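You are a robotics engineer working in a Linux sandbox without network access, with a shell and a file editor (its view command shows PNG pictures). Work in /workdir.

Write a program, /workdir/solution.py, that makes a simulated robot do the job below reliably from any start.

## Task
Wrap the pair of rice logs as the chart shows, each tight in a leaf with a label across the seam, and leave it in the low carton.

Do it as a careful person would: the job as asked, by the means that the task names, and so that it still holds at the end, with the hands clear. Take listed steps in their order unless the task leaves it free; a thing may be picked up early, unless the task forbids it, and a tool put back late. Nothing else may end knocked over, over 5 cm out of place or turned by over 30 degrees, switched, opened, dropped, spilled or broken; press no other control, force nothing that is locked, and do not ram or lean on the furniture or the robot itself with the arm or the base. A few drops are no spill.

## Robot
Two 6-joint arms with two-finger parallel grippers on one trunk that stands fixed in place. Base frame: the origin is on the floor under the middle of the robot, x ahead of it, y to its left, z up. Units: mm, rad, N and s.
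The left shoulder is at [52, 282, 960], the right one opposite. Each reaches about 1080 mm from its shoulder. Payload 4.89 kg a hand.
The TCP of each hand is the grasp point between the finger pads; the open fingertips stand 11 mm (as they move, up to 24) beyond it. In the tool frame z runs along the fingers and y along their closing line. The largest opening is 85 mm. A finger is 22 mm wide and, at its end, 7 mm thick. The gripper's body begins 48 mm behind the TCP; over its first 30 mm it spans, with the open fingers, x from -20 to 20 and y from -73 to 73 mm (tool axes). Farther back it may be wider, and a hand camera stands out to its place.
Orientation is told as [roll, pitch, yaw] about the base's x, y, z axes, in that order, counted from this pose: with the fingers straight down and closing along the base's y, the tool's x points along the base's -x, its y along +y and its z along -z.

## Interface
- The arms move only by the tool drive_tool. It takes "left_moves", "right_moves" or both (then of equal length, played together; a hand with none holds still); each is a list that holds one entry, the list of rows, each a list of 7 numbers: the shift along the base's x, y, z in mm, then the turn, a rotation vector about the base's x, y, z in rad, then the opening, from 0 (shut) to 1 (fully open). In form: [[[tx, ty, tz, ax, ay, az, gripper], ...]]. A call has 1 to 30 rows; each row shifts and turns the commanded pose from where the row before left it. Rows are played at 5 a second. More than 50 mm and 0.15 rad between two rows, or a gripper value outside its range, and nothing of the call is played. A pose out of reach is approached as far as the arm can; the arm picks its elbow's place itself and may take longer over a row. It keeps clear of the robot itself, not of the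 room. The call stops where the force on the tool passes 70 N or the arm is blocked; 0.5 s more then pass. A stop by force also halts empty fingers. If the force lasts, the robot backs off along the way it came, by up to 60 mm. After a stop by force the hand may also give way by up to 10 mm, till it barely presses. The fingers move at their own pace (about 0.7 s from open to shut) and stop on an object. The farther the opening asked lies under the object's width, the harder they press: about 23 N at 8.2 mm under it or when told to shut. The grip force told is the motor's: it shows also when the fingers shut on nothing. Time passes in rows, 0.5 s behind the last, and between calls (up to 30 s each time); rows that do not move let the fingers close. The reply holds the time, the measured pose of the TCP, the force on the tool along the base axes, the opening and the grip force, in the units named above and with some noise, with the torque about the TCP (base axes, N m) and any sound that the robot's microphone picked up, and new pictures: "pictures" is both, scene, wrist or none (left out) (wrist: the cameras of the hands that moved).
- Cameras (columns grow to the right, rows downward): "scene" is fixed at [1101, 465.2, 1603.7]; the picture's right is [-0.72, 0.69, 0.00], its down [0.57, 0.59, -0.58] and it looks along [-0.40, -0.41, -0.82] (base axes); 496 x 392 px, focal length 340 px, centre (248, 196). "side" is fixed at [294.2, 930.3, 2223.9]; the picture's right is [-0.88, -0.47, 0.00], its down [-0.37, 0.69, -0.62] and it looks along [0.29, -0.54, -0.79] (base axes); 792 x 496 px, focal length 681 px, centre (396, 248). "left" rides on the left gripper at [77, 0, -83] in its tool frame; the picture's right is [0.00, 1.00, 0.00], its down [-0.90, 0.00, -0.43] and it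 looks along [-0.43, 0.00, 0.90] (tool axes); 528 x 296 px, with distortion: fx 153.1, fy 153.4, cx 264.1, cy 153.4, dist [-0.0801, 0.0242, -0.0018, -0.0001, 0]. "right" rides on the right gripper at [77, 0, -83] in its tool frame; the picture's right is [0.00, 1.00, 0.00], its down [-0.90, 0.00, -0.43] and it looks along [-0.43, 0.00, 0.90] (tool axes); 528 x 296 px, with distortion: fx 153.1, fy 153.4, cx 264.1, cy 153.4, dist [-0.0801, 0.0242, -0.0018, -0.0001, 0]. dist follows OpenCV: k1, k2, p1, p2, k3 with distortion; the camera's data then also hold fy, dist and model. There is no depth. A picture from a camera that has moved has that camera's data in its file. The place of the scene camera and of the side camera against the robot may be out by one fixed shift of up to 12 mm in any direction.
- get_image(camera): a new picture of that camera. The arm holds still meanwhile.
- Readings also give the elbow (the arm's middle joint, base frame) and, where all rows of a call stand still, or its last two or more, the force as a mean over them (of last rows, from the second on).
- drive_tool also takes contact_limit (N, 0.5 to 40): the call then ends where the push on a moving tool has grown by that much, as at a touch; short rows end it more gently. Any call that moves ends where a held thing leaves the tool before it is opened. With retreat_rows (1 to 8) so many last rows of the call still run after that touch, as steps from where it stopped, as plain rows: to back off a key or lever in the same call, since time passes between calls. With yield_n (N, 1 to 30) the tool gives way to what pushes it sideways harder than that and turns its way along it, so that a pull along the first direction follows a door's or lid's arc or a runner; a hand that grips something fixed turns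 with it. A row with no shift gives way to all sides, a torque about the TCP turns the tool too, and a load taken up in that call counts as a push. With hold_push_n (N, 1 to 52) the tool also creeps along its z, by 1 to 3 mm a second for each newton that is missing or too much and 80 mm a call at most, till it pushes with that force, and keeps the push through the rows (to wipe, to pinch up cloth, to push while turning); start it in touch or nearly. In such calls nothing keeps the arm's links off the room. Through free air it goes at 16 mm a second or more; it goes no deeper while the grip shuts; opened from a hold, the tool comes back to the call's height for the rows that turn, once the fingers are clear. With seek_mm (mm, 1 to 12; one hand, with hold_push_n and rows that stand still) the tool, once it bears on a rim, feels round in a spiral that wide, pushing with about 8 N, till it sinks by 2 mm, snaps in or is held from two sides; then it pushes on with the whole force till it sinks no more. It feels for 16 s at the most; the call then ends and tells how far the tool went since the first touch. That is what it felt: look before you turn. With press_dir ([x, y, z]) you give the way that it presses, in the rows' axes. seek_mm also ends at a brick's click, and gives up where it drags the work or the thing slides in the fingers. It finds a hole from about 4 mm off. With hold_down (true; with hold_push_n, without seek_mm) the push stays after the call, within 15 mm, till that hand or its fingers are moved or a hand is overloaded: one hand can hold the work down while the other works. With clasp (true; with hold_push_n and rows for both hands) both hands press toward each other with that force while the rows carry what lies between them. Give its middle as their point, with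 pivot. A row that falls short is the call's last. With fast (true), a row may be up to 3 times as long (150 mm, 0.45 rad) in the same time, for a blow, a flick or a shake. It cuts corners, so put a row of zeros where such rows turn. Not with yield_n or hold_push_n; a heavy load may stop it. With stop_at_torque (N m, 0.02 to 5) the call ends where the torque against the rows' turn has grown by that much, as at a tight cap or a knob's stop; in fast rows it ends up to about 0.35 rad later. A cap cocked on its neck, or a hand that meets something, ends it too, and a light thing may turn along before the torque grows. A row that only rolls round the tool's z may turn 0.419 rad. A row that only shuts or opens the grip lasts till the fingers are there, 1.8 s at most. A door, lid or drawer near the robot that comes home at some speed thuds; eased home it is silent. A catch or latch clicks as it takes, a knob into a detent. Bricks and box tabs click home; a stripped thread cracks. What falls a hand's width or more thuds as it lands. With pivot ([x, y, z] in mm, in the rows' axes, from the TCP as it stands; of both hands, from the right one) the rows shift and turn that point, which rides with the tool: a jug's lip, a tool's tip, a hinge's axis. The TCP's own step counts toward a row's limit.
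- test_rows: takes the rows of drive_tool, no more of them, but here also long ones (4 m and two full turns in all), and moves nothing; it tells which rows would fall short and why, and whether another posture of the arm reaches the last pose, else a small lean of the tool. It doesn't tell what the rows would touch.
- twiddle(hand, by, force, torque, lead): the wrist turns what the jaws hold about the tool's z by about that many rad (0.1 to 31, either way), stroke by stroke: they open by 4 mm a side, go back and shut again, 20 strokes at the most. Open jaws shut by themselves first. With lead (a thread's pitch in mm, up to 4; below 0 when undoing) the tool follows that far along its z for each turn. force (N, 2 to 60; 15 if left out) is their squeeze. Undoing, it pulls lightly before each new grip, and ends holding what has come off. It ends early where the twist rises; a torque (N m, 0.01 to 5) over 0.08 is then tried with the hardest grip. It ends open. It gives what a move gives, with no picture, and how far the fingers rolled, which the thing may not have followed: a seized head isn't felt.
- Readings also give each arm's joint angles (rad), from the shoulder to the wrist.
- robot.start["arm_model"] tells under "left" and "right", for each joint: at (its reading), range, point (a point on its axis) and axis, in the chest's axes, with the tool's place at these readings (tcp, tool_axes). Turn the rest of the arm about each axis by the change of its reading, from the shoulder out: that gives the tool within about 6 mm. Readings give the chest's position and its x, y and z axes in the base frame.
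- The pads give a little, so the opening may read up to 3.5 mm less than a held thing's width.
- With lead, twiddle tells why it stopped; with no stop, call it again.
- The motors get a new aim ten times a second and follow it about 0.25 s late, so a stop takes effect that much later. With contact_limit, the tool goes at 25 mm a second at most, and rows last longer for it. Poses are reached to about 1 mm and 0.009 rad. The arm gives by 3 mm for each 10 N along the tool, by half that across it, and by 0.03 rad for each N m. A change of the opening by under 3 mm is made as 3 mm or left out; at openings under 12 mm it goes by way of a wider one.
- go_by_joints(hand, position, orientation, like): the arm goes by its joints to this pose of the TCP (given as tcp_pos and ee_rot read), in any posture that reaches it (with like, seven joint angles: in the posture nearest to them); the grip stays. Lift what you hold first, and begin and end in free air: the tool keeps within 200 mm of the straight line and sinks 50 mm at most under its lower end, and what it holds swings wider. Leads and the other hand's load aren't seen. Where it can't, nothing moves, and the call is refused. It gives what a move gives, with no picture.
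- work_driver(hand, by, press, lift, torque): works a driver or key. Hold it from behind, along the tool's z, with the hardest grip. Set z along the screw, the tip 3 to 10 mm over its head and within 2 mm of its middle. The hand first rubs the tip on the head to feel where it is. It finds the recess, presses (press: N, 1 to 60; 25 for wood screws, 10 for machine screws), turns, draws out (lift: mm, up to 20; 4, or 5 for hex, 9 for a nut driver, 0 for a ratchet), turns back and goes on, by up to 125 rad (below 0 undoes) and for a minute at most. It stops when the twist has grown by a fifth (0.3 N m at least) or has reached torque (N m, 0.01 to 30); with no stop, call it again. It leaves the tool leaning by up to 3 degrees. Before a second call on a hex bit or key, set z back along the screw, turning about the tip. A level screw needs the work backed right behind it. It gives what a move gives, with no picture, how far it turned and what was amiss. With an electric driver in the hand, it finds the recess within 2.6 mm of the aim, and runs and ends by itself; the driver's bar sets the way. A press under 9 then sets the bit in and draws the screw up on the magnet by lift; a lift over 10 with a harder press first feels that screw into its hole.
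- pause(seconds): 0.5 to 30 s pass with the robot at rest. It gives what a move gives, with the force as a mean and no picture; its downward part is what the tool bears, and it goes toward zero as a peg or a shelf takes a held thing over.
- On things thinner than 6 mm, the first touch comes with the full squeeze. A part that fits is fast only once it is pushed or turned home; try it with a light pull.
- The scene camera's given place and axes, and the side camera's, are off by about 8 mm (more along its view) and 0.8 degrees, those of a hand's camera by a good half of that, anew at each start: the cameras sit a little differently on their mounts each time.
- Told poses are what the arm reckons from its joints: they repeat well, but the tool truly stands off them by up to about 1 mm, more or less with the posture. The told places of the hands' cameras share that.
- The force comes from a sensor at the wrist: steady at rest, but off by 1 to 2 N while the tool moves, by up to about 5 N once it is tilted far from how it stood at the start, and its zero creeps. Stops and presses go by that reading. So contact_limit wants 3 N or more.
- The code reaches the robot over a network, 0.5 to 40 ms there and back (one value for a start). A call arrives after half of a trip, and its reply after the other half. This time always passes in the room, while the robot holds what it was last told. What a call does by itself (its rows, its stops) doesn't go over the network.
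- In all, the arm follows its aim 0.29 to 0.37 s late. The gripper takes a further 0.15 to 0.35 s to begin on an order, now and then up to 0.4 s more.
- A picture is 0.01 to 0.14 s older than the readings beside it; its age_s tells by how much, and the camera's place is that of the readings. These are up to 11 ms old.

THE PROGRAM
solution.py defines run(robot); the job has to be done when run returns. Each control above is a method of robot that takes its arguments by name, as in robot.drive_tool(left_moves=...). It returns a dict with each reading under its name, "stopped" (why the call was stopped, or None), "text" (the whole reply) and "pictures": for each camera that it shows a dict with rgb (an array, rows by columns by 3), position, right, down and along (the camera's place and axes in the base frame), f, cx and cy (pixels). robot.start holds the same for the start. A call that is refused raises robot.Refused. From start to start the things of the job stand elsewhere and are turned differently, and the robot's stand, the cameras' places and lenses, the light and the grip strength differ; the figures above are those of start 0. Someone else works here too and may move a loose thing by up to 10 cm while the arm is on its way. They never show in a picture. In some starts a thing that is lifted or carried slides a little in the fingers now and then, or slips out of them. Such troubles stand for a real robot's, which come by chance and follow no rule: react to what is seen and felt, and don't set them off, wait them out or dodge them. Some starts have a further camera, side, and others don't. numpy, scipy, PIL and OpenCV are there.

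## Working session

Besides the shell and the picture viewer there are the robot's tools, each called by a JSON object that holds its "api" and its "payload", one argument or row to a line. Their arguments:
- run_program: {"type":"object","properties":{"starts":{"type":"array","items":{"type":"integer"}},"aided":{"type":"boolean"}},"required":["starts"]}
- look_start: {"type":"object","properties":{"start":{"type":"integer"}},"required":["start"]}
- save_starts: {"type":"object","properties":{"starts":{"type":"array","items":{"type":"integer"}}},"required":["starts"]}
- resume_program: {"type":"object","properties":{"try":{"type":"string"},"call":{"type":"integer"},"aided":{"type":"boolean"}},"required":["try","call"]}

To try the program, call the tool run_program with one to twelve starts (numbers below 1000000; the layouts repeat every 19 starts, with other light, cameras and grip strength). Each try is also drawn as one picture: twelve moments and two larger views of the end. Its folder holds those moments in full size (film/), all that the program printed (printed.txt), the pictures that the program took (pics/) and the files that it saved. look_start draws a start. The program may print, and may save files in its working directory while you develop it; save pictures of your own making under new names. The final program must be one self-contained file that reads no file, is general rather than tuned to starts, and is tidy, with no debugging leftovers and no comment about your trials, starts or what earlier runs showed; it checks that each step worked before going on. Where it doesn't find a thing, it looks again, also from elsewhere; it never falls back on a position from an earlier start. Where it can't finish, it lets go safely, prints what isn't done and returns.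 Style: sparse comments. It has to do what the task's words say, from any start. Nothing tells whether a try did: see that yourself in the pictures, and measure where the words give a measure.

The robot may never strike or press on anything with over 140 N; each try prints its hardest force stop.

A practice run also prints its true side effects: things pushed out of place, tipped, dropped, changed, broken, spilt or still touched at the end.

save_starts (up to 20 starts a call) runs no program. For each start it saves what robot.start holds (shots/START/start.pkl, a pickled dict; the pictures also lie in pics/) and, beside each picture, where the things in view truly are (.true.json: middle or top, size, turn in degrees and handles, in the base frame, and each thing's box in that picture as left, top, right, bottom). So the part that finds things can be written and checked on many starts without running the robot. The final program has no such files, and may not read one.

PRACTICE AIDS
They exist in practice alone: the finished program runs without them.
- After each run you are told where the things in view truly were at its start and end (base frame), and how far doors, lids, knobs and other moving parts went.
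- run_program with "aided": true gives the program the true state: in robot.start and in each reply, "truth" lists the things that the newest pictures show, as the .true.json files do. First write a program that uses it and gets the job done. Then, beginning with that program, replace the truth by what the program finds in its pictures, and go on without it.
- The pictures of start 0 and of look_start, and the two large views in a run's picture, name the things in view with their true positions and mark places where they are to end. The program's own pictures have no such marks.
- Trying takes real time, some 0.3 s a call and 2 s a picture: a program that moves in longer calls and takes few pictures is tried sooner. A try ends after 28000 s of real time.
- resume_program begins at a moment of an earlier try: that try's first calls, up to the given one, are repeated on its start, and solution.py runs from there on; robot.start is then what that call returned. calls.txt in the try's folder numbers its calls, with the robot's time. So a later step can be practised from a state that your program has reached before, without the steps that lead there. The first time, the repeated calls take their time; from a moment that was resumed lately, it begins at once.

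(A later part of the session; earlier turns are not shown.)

```bash
cd /workdir && wc -l dev/core.py dev/vis.py dev/job.py dev/dev.py && cat dev/mk.sh && cat dev/job.py
```

```text
  251 dev/core.py
  426 dev/vis.py
  601 dev/job.py
   67 dev/dev.py
 1345 total
#!/bin/bash
cd /workdir; cat dev/core.py dev/vis.py dev/job.py dev/dbg.py ${1:-dev/dev.py} > solution.py


# ---------------------------------------------------------------- poses

OVERHANG = 20.0
LOG_ON_LEAF = 111.0 - LEAF_LENGTH / 2
FOLD_DEPTH, GRIP_DEPTH = 2.8, 4.3
FLAT, STROKE, SHORT_TAIL = 14.7, (-26, 19), 25

# The front and rear fingertips' way over the log, ahead of its axis and above the board.
FOLD = [((-46, 40), (-62, 30)), ((-40, 42), (-78, 20)), ((-32, 42), (-88, 12)), ((-10, 42), (-64, 8.5)), ((2, 41), (-48, 7)),
        ((6, 40), (-35, 7)), ((9, 38), (-24, 7)), ((13, 34), (-18.5, 7)), ((17, 28), (-18.5, 8.5)), ((19.5, 21), (-19, 11))]

# Places along the lane in which a roll is wound, mm.
TUCK_X, REST_X, LABEL_TIP_X, END_X = -22.0, -46.0, 38.0, 32.0


def finger_pose(frame, a, h, tilt, opening, b=0.0, finger=1, camera=-1):
    """Puts the inner tip of the forward finger (1), or the point between the tips (0), at (a, b, h).

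    The fingers close along u and point forward by tilt; the camera is on the left (1) or right (-1).
    """
    R = rot(frame.v, -tilt) @ tool_axes(-UP, camera * frame.v)
    return frame.at(a, b, h) - R[:, 2] * tip_length(opening) - R[:, 1] * camera * finger * opening / 2, R, opening


def roll_pose(frame, x=0.0, up=0.0, turn=0.0, depth=FOLD_DEPTH):
    """Holds a roll by its sides at x, so far up, turned forward by turn, the tips depth past its axis."""
    return finger_pose(frame, x - depth * sin(turn), 17.3 + up - depth * cos(turn), -turn, 35.0, finger=0)[:2]


def watch_pose(roll, turn=0.0):
    return roll_pose(roll.moved(0, -15), 20 + 45 * sin(turn), 45 * cos(turn), turn)


def press_pose(leaf, a, h, lean):
    """Fingertips at a height over the leaf, side by side across it."""
    R = tool_axes(leaf.u * sin(lean) - UP * cos(lean), -leaf.u)
    return leaf.at(a, 0, h + 11 * abs(sin(lean))) - tip_length(44) * R[:, 2], R


def log_pose(log, tilt, up=0.0):
    """Holds the log by its ends."""
    R = tool_axes(log.u * sin(tilt) - UP * cos(tilt), -log.u)
    return log.at(0, 0, LOG_WIDTH / 2 + up) - (8.5 + tilt / 10) * R[:, 2], R


def pinch_pose(holder, place, skew, back=0.0):
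    """Pinches the top of the label at that place, or stands so far back from it."""
    R = tool_axes(holder.u * cos(LABEL_SLOPE) - UP * sin(LABEL_SLOPE), holder.v) @ rot((0, 1, 0), -skew)
    return holder.world(on_plate(7 - back, place)) - tip_length(0) * R[:, 2], R


def label_pose(lane, x, h, skew):
    """Shut fingertips at (x, h) that point back along the lane and hold a label glue up."""
    R = finger_pose(lane, x, h, -55, 0, finger=0, camera=1)[1] @ rot((0, 1, 0), -skew)
    return lane.at(x, 0, h + 11 * sin(skew) * cos(55)) - tip_length(0) * R[:, 2], R


def leaned(pose, axis, angle, pivot):
    turn = rot(axis, angle)
    return pivot + turn @ (pose[0] - pivot), turn @ pose[1]


def within_reach(arm, make, angles=np.arange(0, 36, 1.0), spare=6):
    """The first angle at which the arm reaches all the poses that make gives."""
    for angle in angles:
        if arm.spare(*make(angle)) >= spare:
            return angle
    raise Trouble('out of reach')


# ---------------------------------------------------------------- the job

def lies_on(log, leaf):
    a, b, h = leaf.local(log.o)
    return abs(a) < 65 and abs(b) < 22 and abs(h) < 5


def well_laid(log, leaf):
    a, b, _ = leaf.local(log.o)
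    return abs(a - LOG_ON_LEAF) < 3.5 and abs(b) < 6 and abs(wrap(log.yaw - leaf.yaw, 180)) < 5


class Job:
    def __init__(self, robot):
        self.robot = robot
        self.left, self.right = Arm(robot, 'left'), Arm(robot, 'right')
        self.packed = {}
        self.skew = None
        self.aside, self.slack = 0.0, 3.5

    def note(self, tag, arm=None, lane=None):
        pass

    # Looking

    def look(self, arm, tag=''):
        return Shot(arm, self.robot.get_image(camera=arm.name)['pictures'][arm.name])

    def find(self, arm, name, spot, first, target):
        """What spot finds from the first pose or, failing that, from other sides."""
        distance = np.linalg.norm(first[0] - target) + 40
        for pose in (first, arm.view(target, distance, 35), arm.view(target, distance, -35, 10)):
            arm.travel(pose, over=None if np.linalg.norm(pose[0] - arm.p) < 130 else CRUISE_Z, opening=FULL_OPEN)
            found = spot(self.look(arm, name))
            if found:
                return found
        raise Trouble(f'the {name} is not in sight')

    def calibrate(self, arm, overview, leaves):
        """Fits the hand camera's mount to the leaves as seen from several sides."""
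        shots = [overview]
        for roll in (-85, 0, 85):
            arm.travel(arm.view((leaves[0].o + leaves[1].o) / 2, 130, roll, 10, 25), over=None)
            shots.append(self.look(arm, 'cal'))
        leaves, fitting = align(shots, leaves, leaf_outline, LEAFY, (12, 6, 3, 2), calibrate=True)
        self.note('cal %.2f' % fitting)
        if fitting < 0.5:
            raise Trouble('the views of the leaves do not agree')
        return leaves

    def survey(self):
        def pair(shot):
            leaves = spot_leaves(shot)
            return (shot, leaves) if len(leaves) == 2 else None
        left, right = self.left, self.right
        right.park()
        overview, leaves = self.find(left, 'pair of leaves', pair, left.view(WORK_SPOT, 280), WORK_SPOT)
        leaves = self.calibrate(left, overview, leaves)
        guess = leaves[0].toward(leaves[1], 0.5).moved(BOARD[0] / 2 + OVERHANG - LEAF_LENGTH / 2)
        self.board = spot_board(overview, guess) or guess
        self.note('board %s %.1f fit %.2f' % (guess.local(self.board.o), self.board.yaw - guess.yaw, spot_board.fit))
        left.park()
        pose = right.view(PACKING_SPOT, 290, 0, 15)
        right.travel(pose, opening=FULL_OPEN)
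        self.calibrate(right, self.look(right, 'survey'), leaves)
        self.carton = self.find(right, 'carton', lambda shot: spot_carton(shot, self.board), pose, PACKING_SPOT)
        self.holder = self.find(right, 'label holder', spot_blue, pose, PACKING_SPOT)
        self.see_holder()
        right.park()

    def take_stock(self, spot, name):
        """Looks over the board and the tray."""
        middle = self.board.at(-20, 110)
        return self.find(self.left, name, spot, self.left.view(middle, 270), middle)

    def see_holder(self):
        arm = self.right
        for _ in range(3):
            target = self.holder.world(on_plate(31, 0)) + 90 * self.holder.u
            arm.path([raised(arm.pose, max(0, 920 - arm.p[2]))])
            holder, self.labels = self.find(arm, 'next label', lambda shot: spot_holder(shot, self.holder),
                                            arm.view(target, 70, 0, 15), target)
            moved, self.holder = holder.distance(self.holder), holder
            if moved < 25:
                break

    def see_bed(self, arm, leaf):
        """The leaf as it lies now, and the log on it."""
        def spot(shot):
            logs = spot_logs(shot, leaf, (-110, 130), (-90, 90))
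            found = min(spot_leaves(shot, logs), key=leaf.distance, default=leaf)
            (seen,), fitting = align([shot], [found.facing(leaf.yaw) if found.distance(leaf) < 50 else leaf], leaf_outline, LEAFY)
            self.note('bed fit %.2f' % fitting)
            if logs and fitting > 0.35:
                return seen, align([shot], [min(logs, key=seen.distance)], log_outline, RICY, (5, 3))[0][0]
        return self.find(arm, 'leaf with its log', spot, arm.view(leaf.at(20), 100), leaf.at(20))

    def see_roll(self, guess, turn=0.0):
        """The roll near the guess, and the picture of it."""
        def spot(shot):
            if spot_logs(shot, guess, (-70, 70), (-60, 60)):
                raise Trouble('the leaf has come open')
            roll = spot_roll(shot, guess)
            return roll and (roll, shot)
        roll, shot = self.find(self.left, 'roll', spot, self.left.reachable(*watch_pose(guess, turn)), guess.o)
        self.note('roll', roll, shot)
        return roll, shot

    # The log on its leaf

    def lay_log(self, log, leaf):
        arm, beds = self.left, [leaf.moved(a).facing(0) for a in (LOG_ON_LEAF, -LOG_ON_LEAF, 60, -60)]
        bed = max(beds, key=lambda bed: on_board(self.board, bed.o, 30))
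        tilt = within_reach(arm, lambda t: (raised(log_pose(log, t), 75), raised(log_pose(bed, t), 75)))

        def spot(shot):
            found = min(spot_logs(shot, log, (-130, 130), (-130, 130)), key=log.distance, default=None)
            return found and align([shot], [supported(shot, self.board, found)], log_outline, RICY, (5, 3))[0][0]

        for _ in range(4):
            seen = self.find(arm, 'log', spot, raised(log_pose(log, tilt), 70), log.o)
            moved, log = seen.distance(log), seen
            if moved < 12:
                break
        pose = log_pose(log, tilt)
        arm.travel(raised(pose, 38), over=None, opening=72)
        try:
            arm.feel(pose, 6, 3)
        except Stopped:
            arm.path([arm.reachable(*raised(pose, 70))], step=20)
            if self.find(arm, 'log', spot, arm.pose, log.o).distance(log) > 6:
                raise
            self.carry(log, bed, arms=[arm])
            return
        arm.clamp(52.8, 49.8); self.note('log', arm)
        pose = log_pose(bed, tilt, 0.7)
        arm.path([raised(arm.pose, 12)], step=12)
        arm.travel(raised(pose, 20), over=pose[0][2] + 20)
        arm.path([raised(pose, 8)], step=12)
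        arm.feel(pose, 4, 6)
        arm.grip(70)
        arm.path([raised(pose, 25), (*raised(pose, 60), FULL_OPEN)], step=25)

    def at_edge(self, leaf):
        a, b, _ = self.board.local(leaf.at(-LEAF_LENGTH / 2))
        return abs(a + BOARD[0] / 2 + OVERHANG) < 8 and abs(b) < 85 and abs(wrap(leaf.yaw - self.board.yaw)) < 8

    def drag_leaf(self, leaf, log):
        """Presses on the leaf beside the log and draws both to the board's near edge."""
        arm, ahead = self.left, leaf.local(log.o)[0]
        if ahead < 0 and abs(wrap(leaf.yaw + 180 - self.board.yaw)) < 125:
            leaf, ahead = leaf.moved(0, 0, 180), -ahead
        home = self.board.moved(LEAF_LENGTH / 2 - BOARD[0] / 2 - OVERHANG, 65)
        spots = [a for a in range(-40, 77, 2) if abs(a - ahead) > 33 and on_board(self.board, leaf.at(a), 14)]
        if not spots:
            raise Trouble('the leaf has slid off the board')
        a = min(spots, key=abs)
        way = [leaf.toward(home, t) for t in np.linspace(0, 1, 13)]
        lean = within_reach(arm, lambda lean: [press_pose(frame, a, 10, lean) for frame in way])
        arm.travel(arm.reachable(*press_pose(leaf, a, 45, lean)), over=None, opening=44)
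        arm.path([press_pose(leaf, a, 8, lean)], step=20)
        arm.feel(press_pose(leaf, a, -4, lean), 3, 8); self.note('press', arm)
        h = np.clip(arm.p[2] - press_pose(leaf, a, 2, lean)[0][2], -4, 0)
        arm.path([press_pose(frame, a, h, lean) for frame in way], step=6, turn=4); self.note('dragged', arm)
        arm.path([arm.reachable(*raised(arm.pose, 50))], step=20)
        return home

    def make_bed(self, leaf, log):
        """Gets the leaf to hang over the board's edge with the log across it."""
        for _ in range(6):
            if not lies_on(log, leaf) or self.at_edge(leaf) and not well_laid(log, leaf):
                self.lay_log(log, leaf)
            elif not self.at_edge(leaf):
                leaf = self.drag_leaf(leaf, log)
            leaf, log = self.see_bed(self.left, leaf)
            self.note('bed %s %.1f' % (leaf.local(log.o)[:2], wrap(log.yaw - leaf.yaw, 180)))
            if self.at_edge(leaf) and well_laid(log, leaf):
                return leaf, log
        raise Trouble('the log does not stay in its place on the leaf')

    # Rolling up

    def pinch_skew(self):
        """How far askew the fingers must take the next label to reach it."""
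        return within_reach(self.right, lambda skew: [pinch_pose(self.holder, self.labels[0], skew, back) for back in (0, 50)])

    def choose_lane(self, tucker):
        """Where on the board, and which way, to roll: within reach and off any other leaf. Also the reach to spare."""
        options, skew = [], self.pinch_skew()
        limit = max([-BOARD[1] / 2] + [self.board.local(leaf.o)[1] + 44 for leaf in self.spare_leaves])
        for a, b, yaw in itertools.product(range(-36, 5, 4), range(12, 85, 8), range(-124, -84, 3)):
            lane = Frame(self.board.at(a, b), yaw)
            corners = self.board.local(lane.moved(5).world(box(116, 66, 0)))
            room = min(BOARD[0] / 2 - np.abs(corners[:, 0]).max(), BOARD[1] / 2 - corners[:, 1].max(),
                       corners[:, 1].min() - limit)
            if room < 0 or abs(self.right.roll_of(*label_pose(lane, 150, 100, skew))) > 168:
                continue
            spare = min(self.left.spare(roll_pose(lane, -10, 30, -40), roll_pose(lane, END_X + 15, 0, 25), roll_pose(lane, END_X, 30)),
                        tucker.spare(roll_pose(lane, 85, 85), roll_pose(lane, 2, 23, 65), roll_pose(lane, 0, 30)))
            options.append((min(spare, 30) + min(room, 15), lane, spare))
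        if not options:
            raise Trouble('there is no room to roll')
        return max(options, key=lambda option: option[0])[1:]

    def plan_fold(self, leaf):
        """The hand that folds this leaf, and the lane."""
        plans = []
        for arm in (self.left, self.right) if self.skew is None else (self.left,):
            lane, spare = self.choose_lane(arm)
            plans.append((min(spare, arm.spare(roll_pose(leaf, LOG_ON_LEAF)), 10), arm, lane))
        self.note('spare %s' % [(round(p[0]), p[1].name) for p in plans])
        return max(plans, key=lambda plan: plan[0])[1:]

    def fold(self, arm, leaf, log):
        """Lifts the leaf's overhanging end with a fingertip, takes it over the log and pinches it to both sides."""
        edge = leaf.moved(-LEAF_LENGTH / 2)
        s = edge.local(log.o)[0] - 0.5

        def at(*where):
            return finger_pose(edge, *where)

        def tips(front, rear):
            gap = np.subtract(front, rear)
            return at(s + front[0], front[1], heading(gap), np.hypot(*gap))

        arm.travel(at(-30, 40, 45, 0), over=None, opening=0)
        arm.path([at(-15, -12, 45, 0), at(3, -13, 45, 0), at(12, 3, 48, 0), at(34, 9, 48, 0), at(48, 24, 42, 0),
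                  at(s - 50, 36, 32, 0)], step=10)
        arm.path([tips(*pair) for pair in FOLD[:3]], step=8)
        arm.path([tips(*pair) for pair in FOLD[3:5]], step=6, turn=4.6)
        arm.path([tips(*pair) for pair in FOLD[5:8]], step=3, turn=4.6); self.note('hung', arm, edge.moved(s))
        tilt = within_reach(arm, lambda tilt: [roll_pose(edge, s, 0, -tilt)], spare=1)
        arm.path([tips(*pair) for pair in FOLD[8:] if heading(np.subtract(*pair)) > tilt]
                 + [(*roll_pose(edge, s, -0.6, -tilt), 39)], step=4, turn=4.6)
        arm.clamp(33, 31); self.note('fold', arm, edge.moved(s))
        arch = arch_of(self.look(arm, 'arch'), edge.moved(s)); self.note('arch %.1f' % arch)
        if arch > self.slack:
            self.slack += 0.5
            raise Trouble('the fold is slack')

    def lift_fold(self, arm, leaf):
        arm.path([arm.reachable(arm.p + 10 * leaf.u + up * UP, arm.R) for up in (30, 70)], step=15)
        arm.travel(roll_pose(self.lane, 85, 85), over=None, turn=4); self.note('hung', arm, self.lane)

    def tuck(self, arm):
        """Lays the folded leaf down in the lane so that the long end trails ahead and the short end goes under the log."""
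        def at(*where):
            return roll_pose(self.lane, *where)
        arm.path([at(85, 70), at(62, 63), at(44, 56, 3), at(27, 47, 16), at(15, 39, 38), at(7, 31, 56), at(2, 23, 65),
                  at(1, 14, 62)], step=8, turn=5.7); self.note('hung', arm, self.lane)
        arm.path([at(0, 8, 54), at(-3, 3.5, 46), at(-6, -0.3, 37)], step=2)
        arm.path([at(TUCK_X, -0.3, 37)], step=3); self.note('drawn', arm, self.lane)
        arm.grip(42)
        clear = arm.p + 10 * UP + 14 * self.lane.u, arm.R
        arm.path([(arm.p + 3 * UP + self.lane.u, arm.R), clear, backed(clear, 25)], step=6)

    def roll_up(self, leaf, log):
        leaf, log = self.make_bed(leaf, log)
        arm, self.lane = self.plan_fold(leaf)
        self.note('lane %s %.0f %s' % (self.board.local(self.lane.o)[:2], self.lane.yaw, arm.name))
        if arm is self.right:
            self.left.park()
            leaf, log = self.see_bed(arm, leaf)
        self.fold(arm, leaf, log)
        self.lift_fold(arm, leaf)
        self.tuck(arm)
        if arm is self.right:
            arm.park()
        # The log lies where it was set down rather than in the middle of its still wide loop.
        laid = self.lane.moved(TUCK_X + 6)
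        roll, shot = self.see_roll(laid)
        off = roll.local(laid.o)[0]
        return roll.moved(0.8 * off if abs(off) < 7 else 0), shot

    def take(self, roll, turn):
        arm, pose = self.left, roll_pose(roll, 0, 0, turn, GRIP_DEPTH)
        arm.travel(backed(pose, 36), over=None, opening=46)
        arm.feel(pose, 7, 2.5)
        arm.clamp(33.3); self.note('take', arm)
        if arm.measured()[0][2] > pose[0][2] + 3:
            raise Trouble('a finger stands on the roll')

    def turn(self, start, end, turns):
        """Turns the held roll between two angles while it goes from one frame to the other."""
        count = int(max(abs(turns[1] - turns[0]) / 7, start.distance(end) / 6)) + 1
        self.left.path([roll_pose(start.toward(end, t), 0, 0, np.interp(t, (0, 1), turns), GRIP_DEPTH)
                        for t in np.linspace(0, 1, count + 1)[1:]])

    def release(self, arm):
        arm.grip(44)
        arm.path([backed(arm.pose, 30)], step=15)

    def stroke(self, roll, goal, turns=STROKE, aside=0.0):
        """Rolls on by one of the log's flats, holding the roll so far from its middle. Tells where to look for it."""
        if abs(wrap(roll.yaw - goal.yaw)) < 4:
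            roll = Frame(roll.o, goal.yaw)
        try:
            self.take(roll.moved(0, -aside), turns[0])
            self.turn(roll.moved(0, -aside), goal.moved(0, -aside), turns)
        except Trouble as trouble:
            print('A stroke failed:', trouble)
            self.aside = max(self.aside - 3.5, 18)
            goal = Frame((*self.left.p[:2], BOARD_Z), roll.yaw).moved(0, aside)
        self.release(self.left)
        return goal

    def tighten(self, roll, shot):
        """Rolls on until a short tail of leaf is left, and draws the roll back from the label's place."""
        rest = self.lane.moved(REST_X)
        for _ in range(8):
            tail = tail_of(shot, roll)
            if tail > 70:
                raise Trouble('the leaf has come open')
            if tail > SHORT_TAIL:
                goal = Frame(roll.at(FLAT), self.lane.yaw) if tail > SHORT_TAIL + FLAT else rest
                roll = self.stroke(roll, goal, (STROKE[0], STROKE[1] + 5))
            elif roll.distance(rest) > 8:
                roll = self.stroke(roll, rest, (0, 0))
            else:
                return roll
            roll, shot = self.see_roll(roll)
        raise Trouble('the roll does not turn')

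    # The label

    def fetch_label(self):
        arm = self.right
        self.see_holder()
        skew = self.pinch_skew()

        def at(back):
            return pinch_pose(self.holder, self.labels[0], skew, back)

        arm.travel(at(50), over=920, opening=20)
        arm.path([at(20)], step=20)
        arm.feel(at(0), 6, 2)
        arm.grip(0); self.note('label skew %.0f' % skew, arm)
        face = self.holder.u * sin(LABEL_SLOPE) + UP * cos(LABEL_SLOPE)
        peeled = at(-12)[0] + 32 * face
        arm.path([arm.reachable(peeled + d * face, arm.R) for d in (0, 25)], step=8)
        self.labels, self.skew = self.labels[1:] or self.labels, skew

    def put_label(self, roll):
        """Holds the label on the board, glue up, sets the seam down on it and rolls on."""
        left, right, lane = self.left, self.right, self.lane
        if self.skew is None:
            self.fetch_label()
        right.travel(label_pose(lane, LABEL_TIP_X + 90, 120, self.skew), over=960)
        right.path([label_pose(lane, LABEL_TIP_X + d, h, self.skew) for d, h in ((60, 60), (40, 40), (15, 15), (0, 7.5))], step=15)
        roll, shot = self.see_roll(roll)
        label = spot_label(shot, lane.moved(LABEL_TIP_X - 55))
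        self.note('laid', label, shot)
        if label is None:
            self.skew = None
            raise Trouble('the label does not lie on the board')
        start, flat, end = (label.moved(a) for a in (5, 7.3, 10.5))
        self.take(roll, STROKE[0])
        left.path([roll_pose(roll, 0, 50, -33, GRIP_DEPTH), roll_pose(start, 19, 50, -33, GRIP_DEPTH)], step=12)
        left.path([roll_pose(start, d, h, -33, GRIP_DEPTH) for d, h in ((18, 36), (0, 0.3))], step=4)
        self.labelled, self.skew = True, None
        self.note('landed', left, lane)
        self.turn(start, flat, (-33, -26))
        right.path([raised(right.pose, 4)])
        right.grip(14)
        right.path([(right.p + 20 * lane.u + 8 * UP, right.R)], step=2)
        right.path([(right.p + 100 * lane.u + 80 * UP, right.R)])
        self.turn(flat, end, (-26, -16))
        self.release(left)
        right.park()
        return end

    def wind(self, roll):
        """Rolls on until the label is wound on and lies on top. The fingers keep beside it while its glue is bare."""
        self.aside = LABEL_WIDTH / 2 + 14.5
        for _ in range(12):
            roll, shot = self.see_roll(roll, 16)
            turn = label_turn(shot, roll)
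            if abs(turn) < 25:
                return roll
            goal = self.lane.moved(min(END_X, self.lane.local(roll.o)[0] + FLAT))
            roll = self.stroke(roll, goal, aside=self.aside if abs(turn) > 135 else 0)
        raise Trouble('the label does not come up')

    # The carton

    def carry(self, roll, goal, aim=None, arms=None):
        """Takes a roll or log by its sides to the goal, which aim may correct from the view above it."""
        def pose(frame, lean):
            axis = frame.moved(0, 0, goal.facing(-90, 90).yaw - goal.yaw).u
            return leaned(roll_pose(frame, 0, 0, 0, 5.0), axis, lean, frame.at(0, 0, 17))
        roll = roll.facing(goal.yaw)
        arm = max(arms or (self.left, self.right), key=lambda arm: min(arm.spare(pose(roll, 0), pose(goal, 0)), 10))
        lean = within_reach(arm, lambda lean: [raised(pose(frame, lean), 45) for frame in (roll, goal)])
        self.note('carry %s %.0f' % (arm.name, lean))
        if arm is self.right:
            self.left.park()
            roll = self.find(arm, 'roll', lambda shot: spot_roll(shot, roll), arm.reachable(*watch_pose(roll)), roll.o)
        here = pose(roll, lean)
        arm.travel(backed(here, 38), over=None, opening=48)
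        arm.feel(here, 7, 2.5)
        arm.clamp(33.3, 31.5); self.note('take', arm)
        arm.path([raised(here, 12)], step=12)
        over = pose(goal, lean)[0][2] + TABLE_Z + CARTON[2] + 18 - goal.o[2]
        arm.travel(raised(pose(goal, lean), over - pose(goal, lean)[0][2]), over=over)
        there = pose(aim(self.look(arm, 'aim')) if aim else goal, lean)
        arm.travel(raised(there, over - there[0][2]), over=None)
        arm.feel(there, 4, 6)
        arm.grip(44)
        arm.path([backed(arm.pose, 30), arm.reachable(*raised(there, 70))], step=20)
        return arm

    def place(self, side):
        """Where a roll is to lie in the carton."""
        carton = self.carton.facing(-90, 90)
        return Frame(carton.at(27 * side, 0, CARTON_Z - TABLE_Z), carton.yaw)

    def pack(self, roll):
        side = -1 if 1 in self.packed else 1

        def aim(shot):
            (near,), fitting = align([shot], [self.carton], carton_outline, BROWNISH, (6, 3, 2))
            self.note('aim %s %.2f' % (self.carton.local(near.o), fitting))
            self.carton = near if fitting > 0.3 else spot_carton(shot, self.board) or self.carton
            return self.place(side)

        arm = self.carry(roll, self.place(side), aim)
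        for side in [side, *self.packed]:
            self.inspect(arm, side)
        if arm is self.right:
            arm.park()

    def inspect(self, arm, side):
        """Counts a roll as packed if it lies in its place with the label up."""
        def spot(shot):
            roll = spot_roll(shot, place, 16)
            return roll and (roll, label_turn(shot, roll))
        place = self.place(side)
        self.packed.pop(side, None)
        roll, turn = self.find(arm, 'packed roll', spot, arm.reachable(*raised(watch_pose(place), 25)), place.o)
        self.note('packed %s %s' % (place.local(roll.o), turn), None, place)
        if abs(turn) > 40:
            self.carry(roll, self.lane)
            raise Trouble('the label is not up')
        self.packed[side] = roll

    # The whole

    def let_go(self):
        """Sets down what the hands hold, but for a label, and takes them up."""
        for arm in (self.right, self.left):
            with contextlib.suppress(Stopped):
                if arm.holding:
                    arm.feel(raised(arm.pose, TABLE_Z + 20 - arm.p[2]), 4, np.inf)
                if arm.width > 25 or arm is self.right and self.skew is None:
                    arm.grip(min(FULL_OPEN, arm.width + 10))
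                if arm.p[2] < CRUISE_Z:
                    arm.path([backed(arm.pose, 30)], step=15)
                    arm.path([arm.reachable(*raised(arm.pose, 50))], step=25)
        with contextlib.suppress(Stopped):
            self.right.park(0 if self.skew is not None else FULL_OPEN)

    def drop_label(self):
        """Leaves the label that the right hand holds on a corner of the board."""
        arm = self.right
        arm.travel(arm.view(self.board.at(-50, -100), 130))
        arm.feel(backed(arm.pose, -65), 3, np.inf)
        arm.grip(20)
        arm.park()

    def wrap_log(self, leaves_left):
        """Takes one log to a roll with its seam beside the label's place, from whatever state it is in."""
        def spot(shot):
            logs = [supported(shot, self.board, log) for log in spot_logs(shot, Frame((0, 0, TRAY_Z), 0), (560, 975), (-200, 700))]
            leaves = spot_leaves(shot, logs)
            if len(leaves) < leaves_left:
                roll = spot_loose_roll(shot, self.board, self.packed.values())
                return roll and (leaves, None, roll)
            leaves = align([shot], leaves, leaf_outline, LEAFY)[0]
            return logs and (leaves, min(logs, key=lambda log: (-log.o[2], log.o[0])), None)

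        leaves, log, roll = self.take_stock(spot, 'log')
        if roll:
            return self.tighten(*self.see_roll(roll.facing(self.lane.yaw)))
        self.spare_leaves = leaves[1:]
        return self.tighten(*self.roll_up(leaves[0].facing(self.board.yaw - 30), log))

    def find_roll(self):
        """Finds the labelled roll, wherever it has come to lie, and brings it to the lane."""
        def spot(shot):
            return spot_loose_roll(shot, self.board, self.packed.values())
        try:
            roll = self.take_stock(spot, 'roll')
            roll = self.see_roll(roll.facing(self.lane.yaw))[0]
        except Trouble:
            self.left.park()
            roll = self.find(self.right, 'roll', spot, self.right.view(self.carton.o, 200), self.carton.o)
        if abs(roll.o[2] - BOARD_Z) < 5 and roll.distance(self.lane) < 55 and abs(wrap(roll.yaw - self.lane.yaw)) < 20:
            return roll
        self.right.park()
        self.carry(roll, self.lane)
        self.right.park()
        return self.lane

    def make_roll(self, leaves_left):
        self.labelled = False
        for tries_left in range(8, -1, -1):
            try:
                roll = self.find_roll() if self.labelled else self.put_label(self.wrap_log(leaves_left))
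                return self.pack(self.wind(roll))
            except Trouble as trouble:
                if not tries_left:
                    raise
                print('Trying again:', trouble)
                self.note('trouble', None, getattr(self, 'lane', None))
                self.let_go()

    def run(self):
        try:
            self.survey()
            for leaves_left in (2, 1):
                self.make_roll(leaves_left)
            print('Both rolls are wrapped, labelled and in the carton.')
        except (Trouble, self.robot.Refused) as trouble:
            print(f'Not done: {2 - len(self.packed)} of the two rolls not wrapped, labelled and packed, since {trouble}.')
            self.let_go()
        with contextlib.suppress(Stopped):
            self.left.park()
            if self.skew is not None:
                self.drop_label()
```

```bash
cd /workdir && cat dev/core.py && cat dev/dev.py && cat dev/res.py && cat dev/pick.py
```

```text
import contextlib
import itertools

import cv2
import numpy as np
from scipy.optimize import least_squares
from scipy.spatial.transform import Rotation as Rot

UP = np.array([0.0, 0.0, 1.0])
TOOL_DOWN = np.diag([-1.0, 1.0, -1.0])

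# Arm geometry, mm.
PLANE_OFFSET, WRIST_LINK, HAND_LENGTH, ARM_REACH = 134.0, 100.0, 242.0, 802.0
FULL_OPEN = 85.0

# The things of the job, mm.
TABLE_Z, BOARD_Z = 740.0, 765.0
CRUISE_Z = 900.0

# Where the hands first look, over the table's left and right halves.
WORK_SPOT, PACKING_SPOT = np.array([780, 170, BOARD_Z]), np.array([850, -230, BOARD_Z])


class Trouble(Exception):
    """A step did not work."""


class Stopped(Trouble):
    """The robot ended a move early."""


def unit(v):
    v = np.asarray(v, float)
    return v / np.linalg.norm(v)


def rot(axis, deg):
    return Rot.from_rotvec(unit(axis) * np.radians(deg)).as_matrix()


def sin(deg):
    return np.sin(np.radians(deg))


def cos(deg):
    return np.cos(np.radians(deg))


def heading(v):
    return np.degrees(np.arctan2(v[1], v[0]))


def wrap(deg, period=360):
    return (deg + period / 2) % period - period / 2


def tool_axes(z, x):
    z = unit(z)
    x = unit(x - z * (x @ z))
    return np.column_stack([x, np.cross(z, x), z])


def tip_length(width):
    """How far the fingertips stand beyond the TCP."""
    return np.sqrt(57.5 ** 2 - (width / 2 - 5.5) ** 2) - 33


def backed(pose, distance):
    return pose[0] - distance * pose[1][:, 2], pose[1]


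def raised(pose, height):
    return pose[0] + height * UP, pose[1]


class Frame:
    """A level frame: u ahead, v to its left, heights from the origin."""

    def __init__(self, origin, yaw):
        self.o, self.yaw = np.array(origin, float), yaw
        self.u = np.array([cos(yaw), sin(yaw), 0.0])
        self.v = np.cross(UP, self.u)
        self.axes = np.column_stack([self.u, self.v, UP])

    def at(self, a, b=0.0, h=0.0):
        return self.o + self.axes @ (a, b, h)

    def world(self, points):
        return self.o + np.asarray(points, float) @ self.axes.T

    def local(self, points):
        return (np.asarray(points, float) - self.o) @ self.axes

    def moved(self, a, b=0.0, turn=0.0):
        return Frame(self.at(a, b), self.yaw + turn)

    def toward(self, other, share):
        return Frame(self.o + (other.o - self.o) * share, self.yaw + wrap(other.yaw - self.yaw) * share)

    def facing(self, yaw, period=180):
        """The same thing's frame, turned by whole periods to face as near that way as it can."""
        return Frame(self.o, yaw + wrap(self.yaw - yaw, period))

    def distance(self, other):
        return np.linalg.norm((other.o - self.o)[:2])


class Arm:
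    def __init__(self, robot, name):
        self.robot, self.name = robot, name
        self.side = 1 if name == 'left' else -1
        self.shoulder = np.array(robot.start['chest position']) + robot.start['arm_model'][name]['point'][0]
        self.mount = np.zeros(6)
        self.reply = robot.start
        self.opening = min(FULL_OPEN, self.width)
        self.p, self.R = self.measured()

    def read(self, key):
        return np.array(self.reply[f'{self.name}_{key}'], float)

    @property
    def width(self):
        return float(self.read('gripper_width'))

    @property
    def holding(self):
        return self.read('gripper_force') > 1.5 and self.width > 25

    @property
    def pose(self):
        return self.p, self.R

    def measured(self):
        return self.read('tcp_pos'), Rot.from_euler('xyz', self.read('ee_rot')).as_matrix() @ TOOL_DOWN

    def _wrist(self, p, z):
        """The last wrist link's direction, and the reach to spare, for a tool at p that points along z."""
        w = p - HAND_LENGTH * z - self.shoulder
        pan = heading(w) + self.side * np.degrees(np.arcsin(PLANE_OFFSET / np.hypot(*w[:2])))
        out = np.array([cos(pan), sin(pan), 0.0])
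        link = unit(np.cross(z, np.cross(UP, out)))
        joint = w - WRIST_LINK * link
        return link, ARM_REACH - np.hypot(joint @ out, joint[2])

    def spare(self, *poses):
        return min(self._wrist(p, R[:, 2])[1] for p, R in (pose[:2] for pose in poses))

    def roll_of(self, p, R):
        home = -self._wrist(p, R[:, 2])[0]
        return np.degrees(np.arctan2(R[:, 0] @ np.cross(R[:, 2], home), R[:, 0] @ home))

    def rolled(self, p, z, roll):
        return p, tool_axes(z, rot(z, roll) @ -self._wrist(p, z)[0])

    def outward(self, p):
        return unit((p - self.shoulder) * (1, 1, 0))

    def reachable(self, p, R):
        """The pose, drawn toward the shoulder if it lies too far."""
        return p + min(0, self.spare((p, R))) * self.outward(p), R

    def _rows(self, way, step, turn):
        """The rows through the way, and the pose after each."""
        p, R, opening, rows, poses = self.p, self.R, self.opening, [], []
        for pose in way:
            opening = pose[2] if len(pose) > 2 else opening
            shift, spin = pose[0] - p, Rot.from_matrix(pose[1] @ R.T).as_rotvec()
            n = max(1, int(np.ceil(max(np.linalg.norm(shift) / step, np.degrees(np.linalg.norm(spin)) / turn))))
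            rows += [[float(v) for v in (*shift / n, *spin / n, opening / FULL_OPEN)]] * n
            poses += [(p + shift * t, Rot.from_rotvec(spin * t).as_matrix() @ R, opening) for t in np.arange(1, n + 1) / n]
            p, R = pose[:2]
        return rows, poses

    def _play(self, rows, options):
        """Tells why the rows were stopped, if they were."""
        for i in range(0, len(rows), 30):
            self.reply = self.robot.drive_tool(**{f'{self.name}_moves': [rows[i:i + 30]]}, **options)
            self.opening = rows[i:i + 30][-1][6] * FULL_OPEN
            if self.reply['stopped']:
                return self.reply['stopped']

    def path(self, way, step=45.0, turn=8.3, **options):
        """Goes through the poses (p, R[, opening]) in rows of at most so many mm and degrees."""
        for _ in range(4):
            rows, poses = self._rows(way, step, turn)
            stop = self._play(rows, options)
            if not stop:
                self.p, self.R = poses[-1][:2]
                return
            self.p, self.R = self.measured()
            # A loss that the grip force does not bear out is no reason to stop.
            if 'held thing' not in stop or not self.holding:
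                break
            way = poses[np.argmin([np.linalg.norm(pose[0] - self.p) for pose in poses]):]
        raise Stopped(stop)

    def feel(self, pose, limit, slack):
        """Goes to the pose gently; a touch may end the move only within the slack of it."""
        try:
            self.path([pose], step=5, contact_limit=limit)
        except Stopped:
            if np.linalg.norm(self.p - pose[0]) > slack:
                raise

    def grip(self, opening):
        self.path([(self.p, self.R, opening)])

    def clamp(self, *openings):
        """Shuts to one opening after the other until something a little wider is held."""
        for opening in openings:
            with contextlib.suppress(Stopped):
                self.grip(opening)
            if self.holding and 0.9 < self.width - opening < 8:
                return
            self.grip(opening + 10)
        raise Trouble(f'the {self.name} hand missed its grip')

    def route(self, pose, over=None):
        """Poses that lead up to a height, across without winding the wrist through its stop, and down."""
        p0, p1 = self.p.copy(), pose[0].copy()
        if over is not None:
            p0[2], p1[2] = max(p0[2], over), max(p1[2], over)
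        r0, r1 = self.roll_of(p0, self.R), self.roll_of(p1, pose[1])
        z0, z1 = self.R[:, 2], pose[1][:, 2]
        n = int(max(np.linalg.norm(p1 - p0) / 42, np.hypot(r1 - r0, np.degrees(np.arccos(min(1, z0 @ z1)))) / 7)) + 1
        way = [(p0, self.R)] if p0[2] > self.p[2] else []
        way += [self.rolled(p0 + (p1 - p0) * t, unit(z0 + (z1 - z0) * t), r0 + (r1 - r0) * t)
                for t in np.linspace(0, 1, n + 1)[1:]]
        way = [self.reachable(*w) for w in way]
        return (way if p1[2] > pose[0][2] else way[:-1]) + [pose]

    def travel(self, pose, over=CRUISE_Z, opening=None, **pace):
        way = self.route(pose[:2], over)
        self.path(way if opening is None else [(*w, opening) for w in way], **pace)
        self.p, self.R = self.measured()

    def park(self, opening=FULL_OPEN):
        p = self.shoulder + (540, 15 * self.side, 20)
        if np.linalg.norm(p - self.p) > 10:
            self.travel(self.rolled(p, -UP, 0), opening=opening)

    def view(self, target, distance, roll=0.0, lean=0.0, beyond=0.0):
        """A pose that shows the target, leaning outward as far as the reach asks."""
        target = np.asarray(target, float)
        while True:
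            z = sin(lean) * self.outward(target) - cos(lean) * UP
            p, R = self.rolled(target - distance * z, z, roll)
            pose = p - beyond * R[:, 0], R
            if self.spare(pose) > 10 or lean >= 50:
                return pose
            lean += 2.5

import json
np.set_printoptions(precision=1, suppress=True, linewidth=200)
_path = Arm.path
def traced(self, way, *a, **k):
    import inspect
    stop = None
    try:
        _path(self, way, *a, **k)
    except Stopped as e:
        stop = str(e); raise
    finally:
        p, R = self.measured()
        with open('trace.txt', 'a') as f:
            f.write(json.dumps([self.name, [s.function for s in inspect.stack()[1:4]], self.reply['t'], way[-1][0].round(1).tolist(), (p - way[-1][0]).round(1).tolist(),
                                Rot.from_matrix(R @ way[-1][1].T).as_rotvec(degrees=True).round(1).tolist(), self.read('ft_force').tolist(), self.width, float(self.read('gripper_force')), stop]) + '\n')
Arm.path = traced
class DevJob(Job):
    last = {}
    def look(self, arm, tag=''):
        self.last = r = self.robot.get_image(camera=arm.name)
        with open('shots.txt', 'a') as f:
            f.write(json.dumps([tag, arm.name, arm.mount.tolist(), [t for t in r.get('truth', []) if 'centre' in t], getattr(self, 'lane', None) and [*self.lane.o, self.lane.yaw],
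                                arm.reply['t'], list(map(float, r['pictures'][arm.name]['position'])), self.state()]) + '\n')
        return Shot(arm, r['pictures'][arm.name])
    def state(self):
        def lit(v):
            if isinstance(v, Frame): return 'Frame(%s, %r)' % (v.o.tolist(), float(v.yaw))
            if isinstance(v, dict): return '{%s}' % ', '.join('%r: %s' % (k, lit(x)) for k, x in v.items())
            if isinstance(v, list): return '[%s]' % ', '.join(map(lit, v))
            return repr(v.item() if hasattr(v, 'item') else v)
        return lit({k: v for k, v in vars(self).items() if k not in ('robot', 'left', 'right', 'last')})
    def note(self, tag, arm=None, g=None):
        s = tag
        if tag == 'roll':
            roll, shot, g = arm, g, self.lane
            s += ' %s yaw %.1f tail %d turn %d fit %.2f %.2f' % (g.local(roll.o)[:2], roll.yaw - g.yaw, tail_of(shot, roll), label_turn(shot, roll), *spot_roll.fit)
        elif tag == 'laid':
            label, g = arm, self.lane
            s += ' %s fit %.2f %.2f' % (label and (g.local(label.o)[:2], round(label.yaw - g.yaw, 1)), *spot_label.fit)
        elif arm:
            s += ' t%.0f Fz%.0f w%.1f g%.0f' % (arm.reply['t'], arm.read('ft_force')[2], arm.width, arm.read('gripper_force'))
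        if g is None or 'truth' not in self.robot.start:
            return print(s)
        if tag in ('fold', 'drawn', 'landed', 'hung', 'trouble'):
            self.look(arm or self.left, 'dbg')
        r = self.last
        f = lambda c, d: '(%.0f/%.0f h%.0f b%.0f)' % (g.local(c)[0], g.local(d)[0], (g.local(c)[2] + g.local(d)[2]) / 2, (g.local(c)[1] + g.local(d)[1]) / 2)
        many = tag.startswith('packed')
        near = lambda name: [t for t in sorted(truth(r, name), key=lambda t: np.linalg.norm(np.array(t['centre']) - g.at(10)))[:1 + many] if np.linalg.norm(np.array(t['centre']) - g.o) < 150]
        s += ' |'
        for t in near('leaf'):
            c = t['own_corners']
            s += ' in' + f(c[1], c[2]) + ' out' + f(c[0], c[3]) + ' top %.0f' % (t['top_z'] - g.o[2])
        for t in near('log'):
            s += ' log(%.0f %.0f h%.0f)' % tuple(g.local(t['centre'])) + ' box %.0f' % (t['foot_top_z'][1] - t['foot_top_z'][0])
        for t in near('sticky label'):
            c = t['own_corners']
            s += ' label' + f(c[0], c[1]) + f(c[2], c[3])
        print(s)

def run(robot):
    try:
        DevJob(robot).run()
    except Exception:
        import traceback
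        print(traceback.format_exc()[-700:])
# usage: res.py RUN START t body.py : builds a resume script with the job's state at time t
import sys, json, subprocess
d = f'runs/{sys.argv[1]}_start{sys.argv[2]}'; t = float(sys.argv[3])
S = [json.loads(l) for l in open(d + '/shots.txt')]; S0 = [s for s in S if s[5] <= t + 0.01]
mounts = {s[1]: s[2] for s in S}
calls = [l.split() for l in open(d + '/calls.txt')]
print('call', [c for c in calls if float(c[1]) <= t + 0.01][-1])
lane = ([s[4] for s in S if s[5] >= t - 0.01 and s[4]] or [[800, 200, 765, -90]])[0]
head = f'''
def run(robot):
    job = DevJob(robot); job.lane = g = Frame({lane[:3]}, {lane[3]}); left, right = job.left, job.right
    left.mount, right.mount = np.array({mounts['left']}), np.array({mounts['right']})
    vars(job).update({S0[-1][7] if len(S0[-1]) > 7 else {}})
    job.lane = g
    for arm in (left, right):
        if arm.holding: arm.opening = 33.3
'''
open('tmp/d.py', 'w').write(open('dev/dev.py').read() + head + ''.join('    ' + l for l in open(sys.argv[4])))
subprocess.run(['dev/mk.sh', 'tmp/d.py'])
import sys, glob, json
# usage: pick.py RUN START tag  -> lists picture files with that tag and time
d = f'runs/{sys.argv[1]}_start{sys.argv[2]}'
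fs = sorted((f for f in glob.glob(d + '/pics/*.png') if '/000_' not in f), key=lambda f: int(f.split('/')[-1].split('_')[0]))
print(' '.join('%s@%.0f:%s' % (json.loads(l)[0].replace(' ', '_')[:6], json.loads(l)[5], f.split('/')[-1][:-4].replace('_left', 'l').replace('_right', 'r')) for l, f in zip(open(d + '/shots.txt'), fs) if len(sys.argv) < 4 or float(sys.argv[3]) <= json.loads(l)[5] <= float(sys.argv[4])))
```

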